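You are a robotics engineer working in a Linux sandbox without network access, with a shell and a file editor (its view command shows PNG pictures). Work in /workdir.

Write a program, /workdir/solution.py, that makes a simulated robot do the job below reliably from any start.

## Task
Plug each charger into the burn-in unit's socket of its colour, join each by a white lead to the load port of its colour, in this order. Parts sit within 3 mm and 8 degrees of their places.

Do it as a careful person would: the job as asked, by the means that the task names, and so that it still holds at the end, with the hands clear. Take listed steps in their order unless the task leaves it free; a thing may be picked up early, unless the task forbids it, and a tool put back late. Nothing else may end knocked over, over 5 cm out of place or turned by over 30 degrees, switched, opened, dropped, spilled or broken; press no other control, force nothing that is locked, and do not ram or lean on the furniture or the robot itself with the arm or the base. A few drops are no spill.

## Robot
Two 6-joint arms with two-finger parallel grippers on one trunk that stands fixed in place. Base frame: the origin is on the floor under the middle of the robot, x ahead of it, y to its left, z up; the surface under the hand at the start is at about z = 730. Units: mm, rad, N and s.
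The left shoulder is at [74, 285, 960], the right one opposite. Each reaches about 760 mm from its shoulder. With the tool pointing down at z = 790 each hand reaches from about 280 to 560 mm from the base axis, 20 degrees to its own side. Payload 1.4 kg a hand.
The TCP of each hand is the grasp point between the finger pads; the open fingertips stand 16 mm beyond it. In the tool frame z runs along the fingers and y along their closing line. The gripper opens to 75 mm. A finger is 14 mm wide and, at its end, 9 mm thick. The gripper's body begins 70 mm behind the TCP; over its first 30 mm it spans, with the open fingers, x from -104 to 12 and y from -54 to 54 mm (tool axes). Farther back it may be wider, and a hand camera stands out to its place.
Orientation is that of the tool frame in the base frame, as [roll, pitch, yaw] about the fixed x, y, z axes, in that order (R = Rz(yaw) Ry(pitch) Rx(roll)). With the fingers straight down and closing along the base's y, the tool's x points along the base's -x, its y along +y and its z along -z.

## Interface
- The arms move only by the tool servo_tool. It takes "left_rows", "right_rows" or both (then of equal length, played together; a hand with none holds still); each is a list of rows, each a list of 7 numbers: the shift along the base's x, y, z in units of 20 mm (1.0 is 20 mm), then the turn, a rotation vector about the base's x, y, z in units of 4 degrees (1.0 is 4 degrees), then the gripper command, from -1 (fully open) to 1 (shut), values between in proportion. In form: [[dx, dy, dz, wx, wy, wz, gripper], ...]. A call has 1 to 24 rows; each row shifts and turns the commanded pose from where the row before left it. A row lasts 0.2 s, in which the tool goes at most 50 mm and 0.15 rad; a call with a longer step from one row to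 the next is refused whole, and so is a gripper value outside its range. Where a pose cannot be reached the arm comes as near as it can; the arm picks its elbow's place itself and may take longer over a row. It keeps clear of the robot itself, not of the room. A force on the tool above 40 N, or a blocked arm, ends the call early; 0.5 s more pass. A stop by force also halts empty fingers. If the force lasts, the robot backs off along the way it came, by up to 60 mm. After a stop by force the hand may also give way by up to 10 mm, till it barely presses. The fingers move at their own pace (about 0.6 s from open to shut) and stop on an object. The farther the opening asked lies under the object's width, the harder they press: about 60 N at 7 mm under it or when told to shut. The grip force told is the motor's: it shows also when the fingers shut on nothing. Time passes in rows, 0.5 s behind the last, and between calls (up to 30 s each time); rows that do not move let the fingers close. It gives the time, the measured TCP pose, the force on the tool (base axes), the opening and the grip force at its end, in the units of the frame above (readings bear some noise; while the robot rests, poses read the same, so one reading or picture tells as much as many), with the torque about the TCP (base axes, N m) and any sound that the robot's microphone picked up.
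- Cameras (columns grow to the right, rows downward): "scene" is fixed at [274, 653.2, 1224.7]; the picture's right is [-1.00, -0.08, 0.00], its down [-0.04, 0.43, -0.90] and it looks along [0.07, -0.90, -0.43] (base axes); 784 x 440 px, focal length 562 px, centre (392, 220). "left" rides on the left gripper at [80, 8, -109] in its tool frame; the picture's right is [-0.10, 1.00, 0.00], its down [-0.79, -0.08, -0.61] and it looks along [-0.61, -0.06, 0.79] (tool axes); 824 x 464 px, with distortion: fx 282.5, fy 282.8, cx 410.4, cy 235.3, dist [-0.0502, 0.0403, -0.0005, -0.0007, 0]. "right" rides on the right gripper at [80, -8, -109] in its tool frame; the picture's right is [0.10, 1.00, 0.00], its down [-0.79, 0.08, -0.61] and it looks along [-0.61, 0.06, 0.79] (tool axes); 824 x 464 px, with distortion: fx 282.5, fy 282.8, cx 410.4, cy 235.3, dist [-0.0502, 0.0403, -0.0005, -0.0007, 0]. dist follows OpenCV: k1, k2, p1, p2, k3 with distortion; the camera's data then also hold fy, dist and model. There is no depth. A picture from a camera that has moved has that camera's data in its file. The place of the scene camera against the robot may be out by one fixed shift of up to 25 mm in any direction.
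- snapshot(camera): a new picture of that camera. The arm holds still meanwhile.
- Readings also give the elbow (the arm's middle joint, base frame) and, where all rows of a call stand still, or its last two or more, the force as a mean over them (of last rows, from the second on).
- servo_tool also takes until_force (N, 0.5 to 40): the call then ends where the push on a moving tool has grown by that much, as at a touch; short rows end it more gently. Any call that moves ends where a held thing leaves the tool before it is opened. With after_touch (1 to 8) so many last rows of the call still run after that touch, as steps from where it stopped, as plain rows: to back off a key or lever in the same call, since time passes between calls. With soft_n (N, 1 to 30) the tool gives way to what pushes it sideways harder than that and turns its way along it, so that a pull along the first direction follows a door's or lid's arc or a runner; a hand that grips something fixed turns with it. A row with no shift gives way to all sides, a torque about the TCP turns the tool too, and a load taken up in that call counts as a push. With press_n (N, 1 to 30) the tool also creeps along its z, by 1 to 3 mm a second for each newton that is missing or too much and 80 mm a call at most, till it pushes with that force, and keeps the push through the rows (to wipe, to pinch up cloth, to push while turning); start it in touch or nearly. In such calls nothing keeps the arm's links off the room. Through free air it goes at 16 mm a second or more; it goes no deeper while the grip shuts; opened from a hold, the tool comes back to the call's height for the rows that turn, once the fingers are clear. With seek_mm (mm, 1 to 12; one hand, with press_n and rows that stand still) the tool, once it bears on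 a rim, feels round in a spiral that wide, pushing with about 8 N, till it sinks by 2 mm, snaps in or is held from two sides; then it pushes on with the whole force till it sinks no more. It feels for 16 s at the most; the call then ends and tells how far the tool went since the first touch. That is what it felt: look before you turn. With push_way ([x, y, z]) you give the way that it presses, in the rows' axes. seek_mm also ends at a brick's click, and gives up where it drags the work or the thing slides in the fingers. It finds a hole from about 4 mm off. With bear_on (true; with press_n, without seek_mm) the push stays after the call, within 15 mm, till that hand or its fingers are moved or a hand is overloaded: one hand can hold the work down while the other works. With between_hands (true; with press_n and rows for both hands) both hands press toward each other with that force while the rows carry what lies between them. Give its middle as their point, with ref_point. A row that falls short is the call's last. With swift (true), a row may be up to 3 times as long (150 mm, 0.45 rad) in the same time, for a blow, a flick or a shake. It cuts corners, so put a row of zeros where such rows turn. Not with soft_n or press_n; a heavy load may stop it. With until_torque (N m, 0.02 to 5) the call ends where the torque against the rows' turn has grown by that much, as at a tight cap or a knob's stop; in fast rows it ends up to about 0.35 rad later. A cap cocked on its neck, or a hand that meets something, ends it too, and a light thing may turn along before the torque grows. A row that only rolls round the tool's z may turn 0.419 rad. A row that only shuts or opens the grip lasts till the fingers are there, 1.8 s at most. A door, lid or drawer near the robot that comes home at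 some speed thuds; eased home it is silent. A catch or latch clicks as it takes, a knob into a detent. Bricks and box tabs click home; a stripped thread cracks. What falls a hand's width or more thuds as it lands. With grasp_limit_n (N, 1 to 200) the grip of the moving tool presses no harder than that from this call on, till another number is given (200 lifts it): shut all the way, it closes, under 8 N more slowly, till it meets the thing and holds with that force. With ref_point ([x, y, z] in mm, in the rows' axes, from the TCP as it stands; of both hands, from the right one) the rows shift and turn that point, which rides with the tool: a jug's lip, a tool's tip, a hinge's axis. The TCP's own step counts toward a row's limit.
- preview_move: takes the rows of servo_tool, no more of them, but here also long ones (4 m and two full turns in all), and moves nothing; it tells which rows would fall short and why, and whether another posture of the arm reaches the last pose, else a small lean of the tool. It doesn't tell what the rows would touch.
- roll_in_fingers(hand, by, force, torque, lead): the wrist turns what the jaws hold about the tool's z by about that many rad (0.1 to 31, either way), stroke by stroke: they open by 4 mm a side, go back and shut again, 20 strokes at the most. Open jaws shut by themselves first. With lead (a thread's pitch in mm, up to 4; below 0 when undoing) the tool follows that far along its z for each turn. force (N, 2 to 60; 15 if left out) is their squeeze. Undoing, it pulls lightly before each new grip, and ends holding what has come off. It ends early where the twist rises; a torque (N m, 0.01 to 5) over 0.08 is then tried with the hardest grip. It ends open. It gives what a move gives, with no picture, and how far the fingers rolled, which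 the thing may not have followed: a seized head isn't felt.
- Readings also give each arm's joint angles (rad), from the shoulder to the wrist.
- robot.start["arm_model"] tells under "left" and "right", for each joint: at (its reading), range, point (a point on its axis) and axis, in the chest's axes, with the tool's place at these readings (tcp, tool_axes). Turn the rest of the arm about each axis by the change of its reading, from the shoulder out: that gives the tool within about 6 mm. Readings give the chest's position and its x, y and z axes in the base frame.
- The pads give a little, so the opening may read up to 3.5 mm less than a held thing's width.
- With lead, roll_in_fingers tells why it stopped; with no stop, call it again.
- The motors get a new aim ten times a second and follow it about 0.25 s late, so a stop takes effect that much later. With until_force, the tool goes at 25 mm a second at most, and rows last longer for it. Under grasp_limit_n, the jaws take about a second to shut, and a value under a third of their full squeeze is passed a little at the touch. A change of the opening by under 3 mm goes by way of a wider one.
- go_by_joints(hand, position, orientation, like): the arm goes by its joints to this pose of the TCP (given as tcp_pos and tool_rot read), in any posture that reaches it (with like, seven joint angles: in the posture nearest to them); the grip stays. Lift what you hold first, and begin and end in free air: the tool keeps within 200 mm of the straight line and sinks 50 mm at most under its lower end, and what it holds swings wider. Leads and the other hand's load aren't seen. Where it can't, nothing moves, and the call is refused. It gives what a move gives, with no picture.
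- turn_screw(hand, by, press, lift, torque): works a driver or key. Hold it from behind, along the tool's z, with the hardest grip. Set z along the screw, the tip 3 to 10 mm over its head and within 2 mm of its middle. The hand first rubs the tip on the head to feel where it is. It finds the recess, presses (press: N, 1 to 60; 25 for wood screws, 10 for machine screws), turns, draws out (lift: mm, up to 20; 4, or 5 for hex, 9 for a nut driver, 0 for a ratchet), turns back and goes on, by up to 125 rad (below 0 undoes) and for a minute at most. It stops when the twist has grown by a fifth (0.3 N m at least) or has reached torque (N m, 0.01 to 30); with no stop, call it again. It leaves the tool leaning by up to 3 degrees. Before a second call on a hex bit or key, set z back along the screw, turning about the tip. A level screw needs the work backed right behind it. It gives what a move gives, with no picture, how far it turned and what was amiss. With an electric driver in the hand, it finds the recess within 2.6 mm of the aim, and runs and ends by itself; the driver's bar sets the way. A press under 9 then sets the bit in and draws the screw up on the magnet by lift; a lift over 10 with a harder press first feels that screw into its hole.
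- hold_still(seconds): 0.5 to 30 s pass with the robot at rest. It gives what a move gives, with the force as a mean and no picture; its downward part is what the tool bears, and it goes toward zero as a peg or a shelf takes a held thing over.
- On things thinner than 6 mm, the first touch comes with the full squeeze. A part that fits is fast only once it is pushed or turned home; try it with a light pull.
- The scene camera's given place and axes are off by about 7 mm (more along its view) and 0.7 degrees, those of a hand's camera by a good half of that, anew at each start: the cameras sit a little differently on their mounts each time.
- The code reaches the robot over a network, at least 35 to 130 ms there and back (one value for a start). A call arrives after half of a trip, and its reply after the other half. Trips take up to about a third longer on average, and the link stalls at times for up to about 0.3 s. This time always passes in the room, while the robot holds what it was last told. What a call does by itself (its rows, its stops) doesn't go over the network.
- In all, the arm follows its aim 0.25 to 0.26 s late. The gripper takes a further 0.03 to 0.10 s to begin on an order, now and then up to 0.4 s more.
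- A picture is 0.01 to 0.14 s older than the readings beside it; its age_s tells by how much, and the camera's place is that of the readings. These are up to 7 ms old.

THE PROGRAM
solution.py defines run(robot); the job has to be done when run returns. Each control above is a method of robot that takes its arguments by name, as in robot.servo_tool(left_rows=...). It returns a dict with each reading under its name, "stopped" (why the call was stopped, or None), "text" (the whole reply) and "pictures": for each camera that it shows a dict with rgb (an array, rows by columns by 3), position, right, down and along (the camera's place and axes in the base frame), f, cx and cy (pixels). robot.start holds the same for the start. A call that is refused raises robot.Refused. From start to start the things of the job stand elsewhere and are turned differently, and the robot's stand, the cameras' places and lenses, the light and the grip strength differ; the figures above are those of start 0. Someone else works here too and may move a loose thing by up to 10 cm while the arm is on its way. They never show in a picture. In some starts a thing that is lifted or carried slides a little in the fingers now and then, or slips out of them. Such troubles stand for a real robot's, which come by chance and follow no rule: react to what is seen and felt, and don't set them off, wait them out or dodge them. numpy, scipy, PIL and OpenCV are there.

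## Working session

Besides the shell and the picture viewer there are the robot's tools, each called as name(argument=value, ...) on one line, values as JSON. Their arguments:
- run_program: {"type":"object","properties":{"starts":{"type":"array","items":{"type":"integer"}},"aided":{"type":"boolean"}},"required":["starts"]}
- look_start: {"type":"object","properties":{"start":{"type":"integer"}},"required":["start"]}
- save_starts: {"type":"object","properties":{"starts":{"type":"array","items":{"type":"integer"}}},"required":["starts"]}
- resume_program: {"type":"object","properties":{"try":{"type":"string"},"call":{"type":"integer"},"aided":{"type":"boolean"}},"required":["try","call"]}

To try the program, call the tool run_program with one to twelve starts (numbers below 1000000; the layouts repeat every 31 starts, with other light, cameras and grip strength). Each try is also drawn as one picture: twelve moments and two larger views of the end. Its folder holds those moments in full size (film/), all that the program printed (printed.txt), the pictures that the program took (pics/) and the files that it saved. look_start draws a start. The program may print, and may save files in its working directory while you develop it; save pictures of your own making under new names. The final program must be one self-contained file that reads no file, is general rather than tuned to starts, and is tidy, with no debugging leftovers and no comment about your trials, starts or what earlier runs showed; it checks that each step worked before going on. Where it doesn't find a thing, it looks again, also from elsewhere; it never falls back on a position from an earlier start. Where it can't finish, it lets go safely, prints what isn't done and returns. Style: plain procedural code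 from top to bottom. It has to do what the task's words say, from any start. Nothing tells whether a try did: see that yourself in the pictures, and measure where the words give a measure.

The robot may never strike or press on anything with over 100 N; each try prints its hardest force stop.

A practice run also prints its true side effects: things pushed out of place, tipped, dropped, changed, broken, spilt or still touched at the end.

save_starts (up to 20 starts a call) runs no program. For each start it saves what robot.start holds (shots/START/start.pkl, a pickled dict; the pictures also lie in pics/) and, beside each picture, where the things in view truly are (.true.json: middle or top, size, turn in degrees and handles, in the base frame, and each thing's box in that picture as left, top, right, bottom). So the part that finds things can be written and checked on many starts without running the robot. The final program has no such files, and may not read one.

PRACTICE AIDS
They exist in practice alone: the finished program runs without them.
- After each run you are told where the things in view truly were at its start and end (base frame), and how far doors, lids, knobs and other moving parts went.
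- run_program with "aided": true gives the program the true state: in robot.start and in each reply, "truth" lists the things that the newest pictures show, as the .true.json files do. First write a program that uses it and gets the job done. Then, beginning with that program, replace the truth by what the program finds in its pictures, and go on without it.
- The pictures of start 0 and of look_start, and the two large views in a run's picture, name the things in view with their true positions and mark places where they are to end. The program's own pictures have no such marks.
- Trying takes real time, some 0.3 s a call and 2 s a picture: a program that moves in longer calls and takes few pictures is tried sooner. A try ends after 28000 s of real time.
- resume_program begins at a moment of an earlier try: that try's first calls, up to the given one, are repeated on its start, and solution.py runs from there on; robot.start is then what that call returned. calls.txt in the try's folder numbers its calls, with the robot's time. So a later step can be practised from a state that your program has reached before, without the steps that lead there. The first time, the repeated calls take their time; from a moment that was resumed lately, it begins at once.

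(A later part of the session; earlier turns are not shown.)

run_program(starts=[13,14,17,19,31,32,33,34,36,37,39,42], aided=true)

```text
start 13: the program ran to its end; ended at 1185 s after 542 calls; force stops 0; side effects: none; picture: runs/020_start13/film.png
truly, at the start (base frame, mm): yellow charger middle [440.0, -197.0, 740.0], turned -92.0 degrees; blue charger middle [453.0, -436.0, 740.0], turned -87.0 degrees; orange charger middle [465.0, -65.0, 740.0], turned -92.0 degrees; purple charger middle [461.0, -129.0, 740.0], turned -80.0 degrees; pink charger middle [462.0, -374.0, 740.0], turned -82.0 degrees; white lead middle [302.0, 66.0, 749.0]; wide usb plug middle [372.0, 36.0, 735.0], turned -128.0 degrees; narrow usb plug middle [345.0, 4.0, 735.0], turned -128.0 degrees; white lead middle [297.0, -21.0, 733.0]; wide usb plug middle [373.0, -53.0, 735.0], turned -128.0 degrees; narrow usb plug middle [346.0, -86.0, 735.0], turned -128.0 degrees; white lead middle [250.0, -169.0, 733.0]; wide usb plug middle [333.0, -171.0, 735.0], turned -106.0 degrees; narrow usb plug middle [320.0, -211.0, 735.0], turned -106.0 degrees; white lead middle [373.0, -281.0, 733.0]; wide usb plug middle [455.0, -269.0, 735.0], turned -97.0 degrees
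truly, at the end (base frame, mm): yellow charger middle [506.0, -4.0, 758.0], turned -90.0 degrees; blue charger middle [506.0, -108.0, 757.0], turned -91.0 degrees; orange charger middle [506.0, -212.0, 758.0], turned -90.0 degrees; purple charger middle [506.0, -316.0, 757.0], turned -90.0 degrees; pink charger middle [505.0, -420.0, 758.0], turned -90.0 degrees; white lead middle [411.0, -43.0, 766.0]; wide usb plug middle [462.0, -4.0, 759.0], turned -91.0 degrees; narrow usb plug middle [504.0, -52.0, 757.0], turned -89.0 degrees; white lead middle [412.0, -150.0, 745.0]; wide usb plug middle [462.0, -107.0, 758.0], turned -91.0 degrees; narrow usb plug middle [505.0, -156.0, 757.0], turned -90.0 degrees; white lead middle [412.0, -256.0, 746.0]; wide usb plug middle [462.0, -212.0, 759.0], turned -90.0 degrees; narrow usb plug middle [505.0, -260.0, 757.0], turned -89.0 degrees; white lead middle [411.0, -360.0, 745.0]; wide usb plug middle [462.0, -317.0, 758.0], turned -89.0 degrees
All five chargers are plugged in and joined to their load ports.

start 14: the program ran to its end; ended at 1510 s after 620 calls; force stops 0; side effects: none; picture: runs/020_start14/film.png
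truly, at the start (base frame, mm): yellow charger middle [503.0, -109.0, 740.0], turned -91.0 degrees; blue charger middle [502.0, -327.0, 740.0], turned -81.0 degrees; orange charger middle [509.0, 63.0, 740.0], turned -65.0 degrees; purple charger middle [505.0, -42.0, 740.0], turned -81.0 degrees; pink charger middle [491.0, -245.0, 740.0], turned -129.0 degrees; white lead middle [271.0, 77.0, 733.0]; wide usb plug middle [353.0, 78.0, 735.0], turned -104.0 degrees; narrow usb plug middle [342.0, 38.0, 735.0], turned -104.0 degrees; white lead middle [352.0, -21.0, 733.0]; wide usb plug middle [433.0, -13.0, 735.0], turned -100.0 degrees; narrow usb plug middle [425.0, -55.0, 735.0], turned -100.0 degrees; white lead middle [330.0, -167.0, 733.0]; wide usb plug middle [400.0, -124.0, 735.0], turned -73.0 degrees; narrow usb plug middle [411.0, -164.0, 735.0], turned -73.0 degrees; white lead middle [302.0, -294.0, 733.0]; wide usb plug middle [364.0, -240.0, 735.0], turned -64.0 degrees
truly, at the end (base frame, mm): yellow charger middle [556.0, 96.0, 757.0], turned -90.0 degrees; blue charger middle [555.0, -8.0, 757.0], turned -90.0 degrees; orange charger middle [556.0, -112.0, 757.0], turned -91.0 degrees; purple charger middle [556.0, -216.0, 757.0], turned -90.0 degrees; pink charger middle [555.0, -320.0, 757.0], turned -90.0 degrees; white lead middle [460.0, 58.0, 745.0]; wide usb plug middle [512.0, 96.0, 758.0], turned -90.0 degrees; narrow usb plug middle [555.0, 48.0, 757.0], turned -89.0 degrees; white lead middle [459.0, -46.0, 745.0]; wide usb plug middle [511.0, -7.0, 758.0], turned -91.0 degrees; narrow usb plug middle [554.0, -56.0, 757.0], turned -90.0 degrees; white lead middle [459.0, -151.0, 748.0]; wide usb plug middle [511.0, -111.0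, 758.0], turned -91.0 degrees; narrow usb plug middle [554.0, -160.0, 758.0], turned -90.0 degrees; white lead middle [459.0, -253.0, 746.0]; narrow usb plug middle [554.0, -264.0, 757.0], turned -90.0 degrees
All five chargers are plugged in and joined to their load ports.

start 17: the program ran to its end; ended at 1090 s after 488 calls; force stops 0; side effects: none; picture: runs/020_start17/film.png
truly, at the start (base frame, mm): yellow charger middle [520.0, -202.0, 740.0], turned -93.0 degrees; blue charger middle [488.0, -394.0, 740.0], turned -109.0 degrees; orange charger middle [494.0, -3.0, 740.0], turned -117.0 degrees; purple charger middle [494.0, -118.0, 740.0], turned -78.0 degrees; pink charger middle [499.0, -295.0, 740.0], turned -101.0 degrees; white lead middle [265.0, 15.0, 733.0]; wide usb plug middle [347.0, 10.0, 735.0], turned -109.0 degrees; narrow usb plug middle [332.0, -29.0, 735.0], turned -109.0 degrees; white lead middle [315.0, -34.0, 733.0]; wide usb plug middle [397.0, -43.0, 735.0], turned -111.0 degrees; narrow usb plug middle [381.0, -82.0, 735.0], turned -111.0 degrees; white lead middle [342.0, -193.0, 733.0]; wide usb plug middle [412.0, -151.0, 735.0], turned -74.0 degrees; narrow usb plug middle [422.0, -192.0, 735.0], turned -74.0 degrees; white lead middle [292.0, -263.0, 733.0]; wide usb plug middle [369.0, -233.0, 735.0], turned -84.0 degrees
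truly, at the end (base frame, mm): yellow charger middle [556.0, 46.0, 757.0], turned -90.0 degrees; blue charger middle [555.0, -58.0, 757.0], turned -91.0 degrees; orange charger middle [556.0, -162.0, 757.0], turned -90.0 degrees; purple charger middle [555.0, -266.0, 758.0], turned -90.0 degrees; pink charger middle [556.0, -370.0, 757.0], turned -90.0 degrees; white lead middle [460.0, 7.0, 747.0]; wide usb plug middle [512.0, 46.0, 757.0], turned -90.0 degrees; narrow usb plug middle [555.0, -2.0, 758.0], turned -90.0 degrees; white lead middle [460.0, -94.0, 744.0]; wide usb plug middle [512.0, -57.0, 758.0], turned -91.0 degrees; narrow usb plug middle [555.0, -106.0, 757.0], turned -90.0 degrees; white lead middle [460.0, -201.0, 747.0]; wide usb plug middle [512.0, -162.0, 757.0], turned -90.0 degrees; narrow usb plug middle [555.0, -210.0, 758.0], turned -90.0 degrees; white lead middle [463.0, -311.0, 745.0]; wide usb plug middle [512.0, -267.0, 759.0], turned -90.0 degrees
All five chargers are plugged in and joined to their load ports.

start 19: the program ran to its end; ended at 2157 s after 849 calls; force stops 1, the hardest at 40 N; side effects: none; picture: runs/020_start19/film.png
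truly, at the start (base frame, mm): yellow charger middle [507.0, -91.0, 740.0], turned -95.0 degrees; blue charger middle [488.0, -331.0, 740.0], turned -123.0 degrees; orange charger middle [508.0, 43.0, 740.0], turned -103.0 degrees; purple charger middle [501.0, -26.0, 740.0], turned -90.0 degrees; pink charger middle [499.0, -254.0, 740.0], turned -98.0 degrees; white lead middle [363.0, 139.0, 732.0]; wide usb plug middle [446.0, 123.0, 735.0], turned -125.0 degrees; narrow usb plug middle [421.0, 90.0, 735.0], turned -125.0 degrees; white lead middle [323.0, -7.0, 733.0]; wide usb plug middle [401.0, 20.0, 735.0], turned -86.0 degrees; narrow usb plug middle [403.0, -22.0, 735.0], turned -86.0 degrees; white lead middle [335.0, -110.0, 733.0]; wide usb plug middle [417.0, -111.0, 735.0], turned -106.0 degrees; narrow usb plug middle [405.0, -151.0, 735.0], turned -106.0 degrees; white lead middle [312.0, -219.0, 733.0]; wide usb plug middle [394.0, -222.0, 735.0], turned -108.0 degrees
truly, at the end (base frame, mm): yellow charger middle [555.0, 96.0, 756.0], turned -91.0 degrees; blue charger middle [556.0, -8.0, 757.0], turned -90.0 degrees; orange charger middle [556.0, -112.0, 757.0], turned -90.0 degrees; purple charger middle [556.0, -216.0, 757.0], turned -90.0 degrees; pink charger middle [556.0, -320.0, 757.0], turned -90.0 degrees; white lead middle [435.0, 78.0, 740.0]; wide usb plug middle [511.0, 98.0, 753.0], turned -92.0 degrees; narrow usb plug middle [501.0, 100.0, 735.0], turned -66.0 degrees; white lead middle [460.0, -48.0, 747.0]; wide usb plug middle [512.0, -8.0, 758.0], turned -90.0 degrees; narrow usb plug middle [555.0, -56.0, 757.0], turned -90.0 degrees; white lead middle [460.0, -151.0, 744.0]; wide usb plug middle [512.0, -112.0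, 756.0], turned -90.0 degrees; narrow usb plug middle [555.0, -160.0, 757.0], turned -90.0 degrees; white lead middle [460.0, -255.0, 745.0]; wide usb plug middle [512.0, -216.0, 758.0], turned -90.0 degrees
Not done: the yellow charger is not plugged in.
Not done: the yellow charger is not joined to its load port.

start 31: the program ran to its end; ended at 2403 s after 1201 calls; force stops 0; side effects: none; picture: runs/020_start31/film.png
truly, at the start (base frame, mm): yellow charger middle [513.0, -128.0, 740.0], turned -67.0 degrees; blue charger middle [503.0, -332.0, 740.0], turned -87.0 degrees; orange charger middle [493.0, 44.0, 740.0], turned -122.0 degrees; purple charger middle [507.0, -26.0, 740.0], turned -87.0 degrees; pink charger middle [516.0, -240.0, 740.0], turned -94.0 degrees; white lead middle [381.0, 133.0, 733.0]; wide usb plug middle [463.0, 146.0, 735.0], turned -96.0 degrees; narrow usb plug middle [457.0, 104.0, 735.0], turned -96.0 degrees; white lead middle [312.0, -32.0, 733.0]; wide usb plug middle [379.0, 16.0, 735.0], turned -69.0 degrees; narrow usb plug middle [393.0, -24.0, 735.0], turned -69.0 degrees; white lead middle [319.0, -143.0, 733.0]; wide usb plug middle [401.0, -134.0, 735.0], turned -99.0 degrees; narrow usb plug middle [393.0, -175.0, 735.0], turned -99.0 degrees; white lead middle [317.0, -255.0, 733.0]; wide usb plug middle [393.0, -220.0, 735.0], turned -81.0 degrees
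truly, at the end (base frame, mm): yellow charger middle [556.0, 96.0, 757.0], turned -90.0 degrees; blue charger middle [556.0, -8.0, 757.0], turned -91.0 degrees; orange charger middle [556.0, -112.0, 757.0], turned -90.0 degrees; purple charger middle [555.0, -215.0, 758.0], turned -91.0 degrees; pink charger middle [555.0, -320.0, 758.0], turned -91.0 degrees; white lead middle [381.0, 133.0, 733.0]; wide usb plug middle [463.0, 146.0, 735.0], turned -96.0 degrees; narrow usb plug middle [457.0, 104.0, 735.0], turned -96.0 degrees; white lead middle [312.0, -31.0, 733.0]; wide usb plug middle [379.0, 17.0, 735.0], turned -72.0 degrees; narrow usb plug middle [393.0, -23.0, 735.0], turned -72.0 degrees; white lead middle [360.0, -120.0, 732.0]; wide usb plug middle [437.0, -107.0, 735.0], turned -112.0 degrees; narrow usb plug middle [437.0, -128.0, 735.0], turned -83.0 degrees; white lead middle [316.0, -144.0, 744.0]; wide usb plug middle [407.0, -117.0, 741.0], turned 49.0 degrees
The work was broken off: call limit
Not done: the orange charger is not joined to its load port.
Not done: the yellow charger is not joined to its load port.
Not done: the blue charger is not joined to its load port.
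Not done: the purple charger is not joined to its load port.
Not done: the pink charger is not joined to its load port.

start 32: the program ran to its end; ended at 1382 s after 599 calls; force stops 0; side effects: none; picture: runs/020_start32/film.png
truly, at the start (base frame, mm): yellow charger middle [433.0, -155.0, 740.0], turned -87.0 degrees; blue charger middle [458.0, -397.0, 740.0], turned -89.0 degrees; orange charger middle [464.0, 29.0, 740.0], turned -109.0 degrees; purple charger middle [455.0, -90.0, 740.0], turned -78.0 degrees; pink charger middle [459.0, -292.0, 740.0], turned -114.0 degrees; white lead middle [278.0, 44.0, 733.0]; wide usb plug middle [342.0, 96.0, 735.0], turned -66.0 degrees; narrow usb plug middle [358.0, 57.0, 735.0], turned -66.0 degrees; white lead middle [290.0, -66.0, 733.0]; wide usb plug middle [372.0, -74.0, 735.0], turned -111.0 degrees; narrow usb plug middle [355.0, -113.0, 735.0], turned -111.0 degrees; white lead middle [238.0, -194.0, 733.0]; wide usb plug middle [315.0, -165.0, 735.0], turned -85.0 degrees; narrow usb plug middle [317.0, -207.0, 735.0], turned -85.0 degrees; white lead middle [276.0, -251.0, 733.0]; wide usb plug middle [358.0, -248.0, 735.0], turned -103.0 degrees
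truly, at the end (base frame, mm): yellow charger middle [506.0, 46.0, 758.0], turned -91.0 degrees; blue charger middle [505.0, -58.0, 757.0], turned -91.0 degrees; orange charger middle [506.0, -162.0, 757.0], turned -90.0 degrees; purple charger middle [506.0, -266.0, 757.0], turned -90.0 degrees; pink charger middle [506.0, -370.0, 757.0], turned -89.0 degrees; white lead middle [411.0, 5.0, 746.0]; wide usb plug middle [462.0, 47.0, 759.0], turned -91.0 degrees; narrow usb plug middle [504.0, -2.0, 757.0], turned -90.0 degrees; white lead middle [409.0, -97.0, 747.0]; wide usb plug middle [462.0, -57.0, 758.0], turned -91.0 degrees; narrow usb plug middle [504.0, -106.0, 758.0], turned -90.0 degrees; white lead middle [410.0, -200.0, 745.0]; wide usb plug middle [462.0, -162.0, 758.0], turned -90.0 degrees; narrow usb plug middle [504.0, -210.0, 758.0], turned -90.0 degrees; white lead middle [411.0, -307.0, 745.0]; wide usb plug middle [462.0, -266.0, 758.0], turned -89.0 degrees
All five chargers are plugged in and joined to their load ports.

start 33: the program ran to its end; ended at 1317 s after 558 calls; force stops 0; side effects: none; picture: runs/020_start33/film.png
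truly, at the start (base frame, mm): yellow charger middle [491.0, -94.0, 740.0], turned -83.0 degrees; blue charger middle [518.0, -328.0, 740.0], turned -100.0 degrees; orange charger middle [496.0, 70.0, 740.0], turned -112.0 degrees; purple charger middle [491.0, -32.0, 740.0], turned -88.0 degrees; pink charger middle [506.0, -230.0, 740.0], turned -67.0 degrees; white lead middle [333.0, 80.0, 733.0]; wide usb plug middle [416.0, 79.0, 735.0], turned -106.0 degrees; narrow usb plug middle [403.0, 39.0, 735.0], turned -106.0 degrees; white lead middle [334.0, -54.0, 733.0]; wide usb plug middle [405.0, -11.0, 735.0], turned -74.0 degrees; narrow usb plug middle [415.0, -52.0, 735.0], turned -74.0 degrees; white lead middle [327.0, -145.0, 733.0]; wide usb plug middle [398.0, -104.0, 735.0], turned -76.0 degrees; narrow usb plug middle [408.0, -145.0, 735.0], turned -76.0 degrees; white lead middle [319.0, -241.0, 733.0]; wide usb plug middle [392.0, -202.0, 735.0], turned -77.0 degrees
truly, at the end (base frame, mm): yellow charger middle [556.0, 96.0, 757.0], turned -90.0 degrees; blue charger middle [556.0, -8.0, 757.0], turned -90.0 degrees; orange charger middle [556.0, -112.0, 757.0], turned -90.0 degrees; purple charger middle [556.0, -216.0, 757.0], turned -90.0 degrees; pink charger middle [555.0, -320.0, 757.0], turned -90.0 degrees; white lead middle [460.0, 56.0, 745.0]; wide usb plug middle [512.0, 96.0, 757.0], turned -90.0 degrees; narrow usb plug middle [555.0, 48.0, 757.0], turned -89.0 degrees; white lead middle [460.0, -47.0, 747.0]; wide usb plug middle [512.0, -8.0, 758.0], turned -90.0 degrees; narrow usb plug middle [555.0, -56.0, 757.0], turned -90.0 degrees; white lead middle [460.0, -151.0, 745.0]; wide usb plug middle [512.0, -112.0, 758.0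], turned -90.0 degrees; narrow usb plug middle [554.0, -160.0, 757.0], turned -90.0 degrees; white lead middle [460.0, -255.0, 746.0]; wide usb plug middle [512.0, -216.0, 758.0], turned -90.0 degrees
All five chargers are plugged in and joined to their load ports.

start 34: the program ran to its end; ended at 1849 s after 748 calls; force stops 0; side effects: none; picture: runs/020_start34/film.png
truly, at the start (base frame, mm): yellow charger middle [486.0, -138.0, 740.0], turned -99.0 degrees; blue charger middle [500.0, -321.0, 740.0], turned -51.0 degrees; orange charger middle [488.0, 66.0, 740.0], turned -92.0 degrees; purple charger middle [497.0, -58.0, 740.0], turned -119.0 degrees; pink charger middle [522.0, -251.0, 740.0], turned -91.0 degrees; white lead middle [336.0, 95.0, 733.0]; wide usb plug middle [409.0, 135.0, 735.0], turned -76.0 degrees; narrow usb plug middle [417.0, 93.0, 735.0], turned -76.0 degrees; white lead middle [342.0, -22.0, 733.0]; wide usb plug middle [421.0, 0.0, 735.0], turned -89.0 degrees; narrow usb plug middle [420.0, -42.0, 735.0], turned -89.0 degrees; white lead middle [310.0, -124.0, 733.0]; wide usb plug middle [391.0, -113.0, 735.0], turned -97.0 degrees; narrow usb plug middle [385.0, -154.0, 735.0], turned -97.0 degrees; white lead middle [332.0, -227.0, 733.0]; wide usb plug middle [410.0, -201.0, 735.0], turned -87.0 degrees
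truly, at the end (base frame, mm): yellow charger middle [556.0, 96.0, 757.0], turned -90.0 degrees; blue charger middle [556.0, -8.0, 757.0], turned -90.0 degrees; orange charger middle [555.0, -112.0, 757.0], turned -90.0 degrees; purple charger middle [556.0, -216.0, 757.0], turned -90.0 degrees; pink charger middle [556.0, -320.0, 757.0], turned -90.0 degrees; white lead middle [463.0, 49.0, 744.0]; wide usb plug middle [512.0, 96.0, 756.0], turned -92.0 degrees; narrow usb plug middle [555.0, 47.0, 757.0], turned -87.0 degrees; white lead middle [460.0, -47.0, 745.0]; wide usb plug middle [511.0, -7.0, 758.0], turned -90.0 degrees; narrow usb plug middle [555.0, -56.0, 757.0], turned -90.0 degrees; white lead middle [460.0, -150.0, 745.0]; wide usb plug middle [512.0, -111.0, 758.0], turned -90.0 degrees; narrow usb plug middle [555.0, -160.0, 757.0], turned -90.0 degrees; white lead middle [461.0, -256.0, 744.0]; wide usb plug middle [512.0, -216.0, 756.0], turned -90.0 degrees
All five chargers are plugged in and joined to their load ports.

start 36: the program ran to its end; ended at 1304 s after 592 calls; force stops 0; side effects: none; picture: runs/020_start36/film.png
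truly, at the start (base frame, mm): yellow charger middle [506.0, -188.0, 740.0], turned -78.0 degrees; blue charger middle [517.0, -358.0, 740.0], turned -100.0 degrees; orange charger middle [518.0, 20.0, 740.0], turned -75.0 degrees; purple charger middle [497.0, -74.0, 740.0], turned -94.0 degrees; pink charger middle [487.0, -293.0, 740.0], turned -75.0 degrees; white lead middle [323.0, 16.0, 733.0]; wide usb plug middle [399.0, 48.0, 735.0], turned -82.0 degrees; narrow usb plug middle [403.0, 6.0, 735.0], turned -82.0 degrees; white lead middle [276.0, -105.0, 733.0]; wide usb plug middle [354.0, -80.0, 735.0], turned -87.0 degrees; narrow usb plug middle [355.0, -122.0, 735.0], turned -87.0 degrees; white lead middle [314.0, -221.0, 733.0]; wide usb plug middle [388.0, -185.0, 735.0], turned -79.0 degrees; narrow usb plug middle [395.0, -226.0, 735.0], turned -79.0 degrees; white lead middle [299.0, -312.0, 733.0]; wide usb plug middle [373.0, -276.0, 735.0], turned -79.0 degrees
truly, at the end (base frame, mm): yellow charger middle [556.0, 46.0, 757.0], turned -90.0 degrees; blue charger middle [556.0, -58.0, 757.0], turned -90.0 degrees; orange charger middle [556.0, -162.0, 757.0], turned -90.0 degrees; purple charger middle [556.0, -266.0, 757.0], turned -90.0 degrees; pink charger middle [556.0, -370.0, 757.0], turned -90.0 degrees; white lead middle [460.0, 11.0, 746.0]; wide usb plug middle [512.0, 47.0, 758.0], turned -91.0 degrees; narrow usb plug middle [555.0, -2.0, 758.0], turned -89.0 degrees; white lead middle [460.0, -95.0, 745.0]; wide usb plug middle [512.0, -58.0, 757.0], turned -91.0 degrees; narrow usb plug middle [555.0, -106.0, 757.0], turned -90.0 degrees; white lead middle [460.0, -201.0, 746.0]; wide usb plug middle [512.0, -161.0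, 758.0], turned -90.0 degrees; narrow usb plug middle [555.0, -210.0, 758.0], turned -90.0 degrees; white lead middle [461.0, -305.0, 745.0]; wide usb plug middle [512.0, -266.0, 758.0], turned -90.0 degrees
All five chargers are plugged in and joined to their load ports.

start 37: the program ran to its end; ended at 1154 s after 526 calls; force stops 0; side effects: none; picture: runs/020_start37/film.png
truly, at the start (base frame, mm): yellow charger middle [502.0, -122.0, 740.0], turned -74.0 degrees; blue charger middle [500.0, -338.0, 740.0], turned -110.0 degrees; orange charger middle [489.0, 42.0, 740.0], turned -68.0 degrees; purple charger middle [500.0, -46.0, 740.0], turned -71.0 degrees; pink charger middle [517.0, -244.0, 740.0], turned -90.0 degrees; white lead middle [363.0, 111.0, 733.0]; wide usb plug middle [438.0, 144.0, 735.0], turned -82.0 degrees; narrow usb plug middle [443.0, 102.0, 735.0], turned -82.0 degrees; white lead middle [327.0, -19.0, 733.0]; wide usb plug middle [405.0, 8.0, 735.0], turned -86.0 degrees; narrow usb plug middle [407.0, -34.0, 735.0], turned -86.0 degrees; white lead middle [316.0, -128.0, 733.0]; wide usb plug middle [398.0, -123.0, 735.0], turned -102.0 degrees; narrow usb plug middle [388.0, -164.0, 735.0], turned -102.0 degrees; white lead middle [338.0, -255.0, 733.0]; wide usb plug middle [416.0, -229.0, 735.0], turned -87.0 degrees
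truly, at the end (base frame, mm): yellow charger middle [556.0, 96.0, 758.0], turned -90.0 degrees; blue charger middle [556.0, -8.0, 757.0], turned -90.0 degrees; orange charger middle [556.0, -112.0, 757.0], turned -90.0 degrees; purple charger middle [556.0, -216.0, 757.0], turned -90.0 degrees; pink charger middle [556.0, -320.0, 757.0], turned -90.0 degrees; white lead middle [461.0, 54.0, 745.0]; wide usb plug middle [511.0, 97.0, 758.0], turned -92.0 degrees; narrow usb plug middle [554.0, 48.0, 757.0], turned -90.0 degrees; white lead middle [461.0, -48.0, 746.0]; wide usb plug middle [512.0, -8.0, 758.0], turned -90.0 degrees; narrow usb plug middle [555.0, -56.0, 757.0], turned -90.0 degrees; white lead middle [460.0, -152.0, 746.0]; wide usb plug middle [512.0, -112.0, 758.0], turned -90.0 degrees; narrow usb plug middle [555.0, -160.0, 758.0], turned -90.0 degrees; white lead middle [460.0, -255.0, 746.0]; wide usb plug middle [512.0, -216.0, 758.0], turned -90.0 degrees
All five chargers are plugged in and joined to their load ports.

start 39: the program ran to its end; ended at 1296 s after 565 calls; force stops 0; side effects: none; picture: runs/020_start39/film.png
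truly, at the start (base frame, mm): yellow charger middle [519.0, -125.0, 740.0], turned -88.0 degrees; blue charger middle [515.0, -296.0, 740.0], turned -90.0 degrees; orange charger middle [519.0, 50.0, 740.0], turned -94.0 degrees; purple charger middle [506.0, -34.0, 740.0], turned -74.0 degrees; pink charger middle [517.0, -233.0, 740.0], turned -103.0 degrees; white lead middle [422.0, 140.0, 733.0]; wide usb plug middle [501.0, 161.0, 735.0], turned -91.0 degrees; narrow usb plug middle [499.0, 119.0, 735.0], turned -91.0 degrees; white lead middle [314.0, 3.0, 733.0]; wide usb plug middle [392.0, 29.0, 735.0], turned -87.0 degrees; narrow usb plug middle [393.0, -13.0, 735.0], turned -87.0 degrees; white lead middle [333.0, -114.0, 733.0]; wide usb plug middle [414.0, -99.0, 735.0], turned -94.0 degrees; narrow usb plug middle [409.0, -141.0, 735.0], turned -94.0 degrees; white lead middle [307.0, -238.0, 733.0]; wide usb plug middle [385.0, -213.0, 735.0], turned -87.0 degrees
truly, at the end (base frame, mm): yellow charger middle [556.0, 96.0, 757.0], turned -90.0 degrees; blue charger middle [556.0, -8.0, 758.0], turned -90.0 degrees; orange charger middle [556.0, -112.0, 757.0], turned -90.0 degrees; purple charger middle [556.0, -216.0, 757.0], turned -90.0 degrees; pink charger middle [556.0, -320.0, 757.0], turned -90.0 degrees; white lead middle [462.0, 53.0, 745.0]; wide usb plug middle [512.0, 96.0, 758.0], turned -91.0 degrees; narrow usb plug middle [555.0, 48.0, 757.0], turned -90.0 degrees; white lead middle [462.0, -50.0, 745.0]; wide usb plug middle [512.0, -7.0, 758.0], turned -92.0 degrees; narrow usb plug middle [555.0, -56.0, 757.0], turned -90.0 degrees; white lead middle [460.0, -152.0, 748.0]; wide usb plug middle [512.0, -112.0, 758.0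], turned -89.0 degrees; narrow usb plug middle [554.0, -160.0, 758.0], turned -90.0 degrees; white lead middle [461.0, -256.0, 745.0]; wide usb plug middle [512.0, -216.0, 758.0], turned -89.0 degrees
All five chargers are plugged in and joined to their load ports.

start 42: the program ran to its end; ended at 1520 s after 635 calls; force stops 0; side effects: none; picture: runs/020_start42/film.png
truly, at the start (base frame, mm): yellow charger middle [502.0, -148.0, 740.0], turned -103.0 degrees; blue charger middle [498.0, -313.0, 740.0], turned -80.0 degrees; orange charger middle [505.0, 57.0, 740.0], turned -108.0 degrees; purple charger middle [500.0, -46.0, 740.0], turned -106.0 degrees; pink charger middle [512.0, -235.0, 740.0], turned -96.0 degrees; white lead middle [297.0, 87.0, 733.0]; wide usb plug middle [375.0, 114.0, 735.0], turned -87.0 degrees; narrow usb plug middle [376.0, 71.0, 735.0], turned -87.0 degrees; white lead middle [309.0, -15.0, 733.0]; wide usb plug middle [390.0, 15.0, 735.0], turned -77.0 degrees; narrow usb plug middle [384.0, -27.0, 735.0], turned -84.0 degrees; white lead middle [328.0, -103.0, 733.0]; wide usb plug middle [405.0, -125.0, 735.0], turned -118.0 degrees; narrow usb plug middle [386.0, -161.0, 735.0], turned -122.0 degrees; white lead middle [356.0, -215.0, 733.0]; wide usb plug middle [436.0, -232.0, 735.0], turned -117.0 degrees
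truly, at the end (base frame, mm): yellow charger middle [556.0, 96.0, 757.0], turned -90.0 degrees; blue charger middle [556.0, -8.0, 757.0], turned -90.0 degrees; orange charger middle [555.0, -112.0, 757.0], turned -89.0 degrees; purple charger middle [556.0, -216.0, 757.0], turned -90.0 degrees; pink charger middle [556.0, -320.0, 757.0], turned -90.0 degrees; white lead middle [459.0, 61.0, 744.0]; wide usb plug middle [511.0, 97.0, 757.0], turned -92.0 degrees; narrow usb plug middle [554.0, 48.0, 756.0], turned -89.0 degrees; white lead middle [460.0, -47.0, 748.0]; wide usb plug middle [512.0, -7.0, 758.0], turned -91.0 degrees; narrow usb plug middle [555.0, -56.0, 758.0], turned -90.0 degrees; white lead middle [460.0, -152.0, 745.0]; wide usb plug middle [511.0, -113.0, 758.0], turned -89.0 degrees; narrow usb plug middle [555.0, -160.0, 757.0], turned -90.0 degrees; white lead middle [460.0, -256.0, 747.0]; wide usb plug middle [512.0, -216.0, 759.0], turned -90.0 degrees
All five chargers are plugged in and joined to their load ports.
```

```bash
cd /workdir; python dev/ev.py 020_start19:190:2000 020_start31:190:2000 | sed -E 's/( S\.[0-9]+){3,}/ S*/' | cut -c1-220
```

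```text
== 020_start19:190:2000
191 P charger purple [-73 -95 -0] to -104 right ov 0 at 1 :... G37.3 H.98(-1.7,-0.9,-1.1) -7 3 9 11 12 14 16s S.84
STATE s1 call 220 S.00
225 P wide [-115 -294 -28] to -208 right ov 0 at 0 :... G15.4 H.83(-1.9,0.,-0.2) -6 0 4 6s S.92 S.39
253 P narrow [-132 -332 -55] to -256 right ov 0 at 0 :..... G11.4 H.89(2.3,-2.,-0.1) -5 0 2 5s S.83 S.00
285 P wide [-162 -115. -17] to -104 right ov 0 at 0 :... G15.6 H.83(0.1,-2.,0.5) -8 4 8 10s S.84 S.17
313 P narrow [-169 -168 -75] to -152 right ov 0 at 0 :... G11.6 H.82(-0.4,-1.4,0.6) -7 1 4s S.66 S.00
339 P wide [-139 -2 -15] to 0 right ov 0 at 0 :... G15.7 H.89(-0.6,-1.9,0.6) -7 3 4 10s S.89 S.05
367 P narrow [-139 -61 -54] to -48 right ov 0 at 0 :... G11.7 H.90(-1.4,-1.3,-1.5) -5 2 4 5 5 5 4 4 H.88(-1.4,-1.3,-1.4) -10 2 3 3 1 1 1 1 H.86(-2.2,-0.6,-6.2) S.10
429 P narrow [-114 -54 -18] to -48 right ov 0 at 1 :... G11.7 H.90(-0.2,-1.5,0.4) -9 2 6s S.70 S.03
455 P wide [-155 132 4] to 103 right ov 0 at 0 :... G15.6 H.86(-1.7,-1.6,0.3) -9 3 8 10s S.92 S.14
483 P narrow [-102 60 -30] to 55 right ov 0 at 0 :.... G11.7 H.78(0.2,-1.5,-0.) -8 2 4 7s S.70 S.00
513 P wide [-112 228 -35] to 208 left ov 12 at 0 :
513   S left wide [-112 228 -35] [-92. 204. 0.] [-18 0. 160. ] 0 :... G15.7 S.00
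538 P wide [-86 207 0] to 208 left ov 0 at 1 :..... G15.4 H.96(1.6,-2.,-1.) -6 2 3 6 10s S.94 S.12
574 P narrow [-69. 199 6] to 159 left ov 4 at 0 :
574   S right narrow [-69. 199 6] [-134. 142. 0.] [-43 0. 140. ] 0 :..... G0.7 S.12
596 P narrow [-61 195 6] to 159 left ov 13 at 1 :
596   S left narrow [-61 195 6] [-148. 134. 0.] [-43 0. 140. ] 0 :... G0.0 S.26
MISSING yellow wide S*
MISSING yellow charger S* 15 15 15 15 15 S.52
STATE s1 call 661 S.09
667 P narrow [-55. 199 5] to 159 left ov 0 at 0 :.......... S.14
695 P narrow [-54 201 5] to 159 left ov 5 at 1 :
695   S right narrow [-54 201 5] [-129. 146. 0.] [-23 0. 140. ] 0 :.......... S.45
MISSING yellow charger S* 15 15 15 15 15 S.53
STATE s1 call 770 S.12
776 P narrow [-55. 201 5] to 159 left ov 5 at 0 :
776   S left narrow [-55. 201 5] [-128. 146. 0.] [-38 0. 160. ] 0 :........... S.11
811 P narrow [-54. 201 7] to 159 left ov 5 at 1 :
811   S right narrow [-54. 201 7] [-140. 138. 0.] [-43 0. 140. ] 0 :..x !40N@825 G0.1 S.45
MISSING yellow charger S*
END 849 2157.1
== 020_start31:190:2000
200 P charger orange [-75 83 0] to 0 right ov 0 at 0 :... G37.3 H.95(-1.9,-1.4,0.1) -8 4 9 11 11 12 15s S*
240 P charger yellow [-60 168 0] to 208 left ov 0 at 2 :... G37.2 H.90(-0.6,-1.,0.) -9 -2 2 6 9 10 12 14s S.93
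STATE s1 call 272 S.00
278 P wide [-167 -210. -25] to -207 right ov 0 at 0 :... G15.6 H.00(0.5,-1.2,-0.) -5 3 6 10s S.93 S.30
306 P narrow [-158 -293 -57] to -256 right ov 0 at 0 :... G11.8 H.86(-1.4,-0.8,0.6) -7 2 6s S.81 S.00
332 P wide [-163. -107 49] to -104 right ov 0 at 0 :... G15.8 H.00(0.2,-1.,0.3) -7 3 8s S.93 S.07
358 P narrow [-133 -175 64] to -152 right ov 4 at 0 :
358   S right narrow [-133 -175 64] [-120. -158. 0.] [-33. 0. 180.] 0 :... G4.2 S.15
380 P narrow [-151 14 -37] to -152 right ov 0 at 1 :xxxxxxxxxxx S.03
MISSING purple wide S.34
MISSING pink narrow S.04
MISSING pink wide S*
424 P narrow [-208 -83 102] to -152 right ov 0 at 2 :...... S*
448 P wide [-161 -19 -8] to -104 right ov 12 at 1 :
448   S right wide [-161 -19 -8] [-120. -104. 0.] [-43 0. 140. ] 0 :... G1.7 S*
476 P narrow [-209 -84. 93. ] to -152 right ov 5 at 3 :...... S*
500 P narrow [-209 -84 93] to -152 right ov 10 at 4 :
500   S right narrow [-209 -84 93] [-120. -156. 0.] [-18 0. 160. ] 0 :...... S*
526 P narrow [-209 -83 93] to -152 right ov 10 at 5 :
526   S right narrow [-209 -83 93] [-120. -155. 0.] [-13. 0. 180.] 0 :.uuuu G11.3 S*
560 P narrow [-125 -152 24] to -152 right ov 0 at 6 :....... S*
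586 P narrow [-127 -151 27. ] to -152 right ov 5 at 7 :........ S.00
608 P wide [-139 -118 -40] to 0 right ov 5 at 0 :
608   S right wide [-139 -118 -40] [-120. 0. 0.] [-18 0. 160. ] 2 :........... S.00
641 P wide [-139 -118 -40] to 0 right ov 3 at 1 :........... S*
675 P wide [-142 -116 -45. ] to 0 right ov 9 at 2 :
675   S right wide [-142 -116 -45. ] [-120. 0. 0.] [-13. 0. 180.] 1 :........... S*
711 P wide [-140 -117. -43] to 0 right ov 8 at 3 :
711   S left wide [-140 -117. -43] [-120. 0. 0.] [-23 0. 140. ] 4 :........... S*
755 P narrow [-130 -147 31] to -48 right ov 10 at 0 :
755   S right narrow [-130 -147 31] [-120. -48. 0.] [-18 0. 160. ] 0 :... G11.8 S*
783 P wide [-141 -116 -45. ] to 0 right ov 9 at 4 :
783   S right wide [-141 -116 -45. ] [-120. 0. 0.] [-13. 0. 180.] 9 :........... S*
853 P wide [-141 -116 -46] to 0 right ov 9 at 5 :
853   S right wide [-141 -116 -46] [-120. 0. 0.] [-43 0. 140. ] 3 :... G3.9 S*
884 P narrow [-180 -65 -156] to -48 ov at 1 :
884   S right narrow [-180 -65 -156] [-94. -50. -78] [ -7 -177 0. ] 0 :... G11.6 S*
920 P wide [-267 -98 -1] to 0 ov at 6 : S*
944 P wide [-267 -98 -1] to 0 ov at 7 : S.03
962 P wide [-162 -101 -5] to 104 right ov 0 at 0 :xxx G0.3 S.00
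977 P wide [-316 -113 149] to 104 ov at 1 :
977   S right wide [-316 -113 149] [-120. 105. 74] [-61 105 125] 0 :... G1.2 S*
1017 P wide [-293 -98 179] to 104 ov at 2 :
1017   S right wide [-293 -98 179] [-91. 85. 89] [-75 180. -0. ] 0 :... G0.0 S*
1108 P wide [-232 -203 5] to 104 ov at 3 :
1108   S right wide [-232 -203 5] [-120. 105. 0.] [-13. 0. 180.] 0 :... G9.7 STOP@1121 STOP@1123 STOP@1124 STOP@1125 S*
1136 P narrow [-297 -134 -80] to 55 ov at 0 :
1136   S right narrow [-297 -134 -80] [-120. 56. 0.] [-13. 0. 180.] 0 :. STOP@1142 S*
1153 P narrow [-297 -135 -80] to 55 ov at 1 :
1153   S right narrow [-297 -135 -80] [-120. 56. 0.] [-18 0. 160. ] 0 :. STOP@1159 S*
1170 P narrow [-297 -134 -80. ] to 55 ov at 2 :
1170   S right narrow [-297 -134 -80. ] [-120. 56. -40.] [ -7 -177 0. ] 0 :. STOP@1183 S*
1194 P narrow [-297 -134 -80] to 55 ov at 3 :
Traceback (most recent call last):
END 1201 2402.3
```

```bash
cd /workdir; ls; ls dev | head -100; wc -l dev/vis.py dev/find.py dev/ctl.py dev/act.py dev/rec.py solution.py; ls runs | tail -30
```

```text
dev
pics
runs
shots
solution.py
start0
a.png
a1.png
a1narrow.png
a1wide.png
a6.png
a6narrow.png
a6wide.png
act.py
b.png
build.sh
calib.pkl
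cam_017_start13.pkl
cam_017_start14.pkl
cam_017_start17.pkl
cam_017_start19.pkl
cmdlog.py
ctl.py
dv.py
ev.py
exp.py
find.py
fitparts.py
fitplugs.py
fitunit.py
fitunit2.py
fix_017_start13.pkl
fix_017_start14.pkl
kin.py
lib0.py
m.png
montage.py
mounts.pkl
o1.txt
o2.txt
old
pv.py
rec.py
replay.py
t1.py
t10.py
t11.py
t12.py
t13.py
t14.py
t15.py
t16.py
t17.py
t18.py
t19.py
t2.py
t20.py
t21.py
t22.py
t23.py
t24.py
t25.py
t26.py
t27.py
t28.py
t29.py
t3.py
t30.py
t31.py
t32.py
t33.py
t34.py
t35.py
t36.py
t37.py
t38.py
t39.py
t4.py
t40.py
t41.py
t42.py
t43.py
t44.py
t45.py
t46.py
t47.py
t48.py
t49.py
t5.py
t6.py
t7.py
t8.py
t9.py
tv.py
unitviews.pkl
v0.py
views_005_start1.pkl
views_005_start6.pkl
vis.py
   361 dev/vis.py
   211 dev/find.py
   256 dev/ctl.py
   528 dev/act.py
    45 dev/rec.py
  1401 solution.py
  2802 total
016_start6
016_start7
016_start8
016_start9
017_start10
017_start12
017_start13
017_start14
017_start15
017_start16
017_start17
017_start18
017_start19
017_start38
017_start4
017_start7
018_start19
019_start19
020_start13
020_start14
020_start17
020_start19
020_start31
020_start32
020_start33
020_start34
020_start36
020_start37
020_start39
020_start42
```

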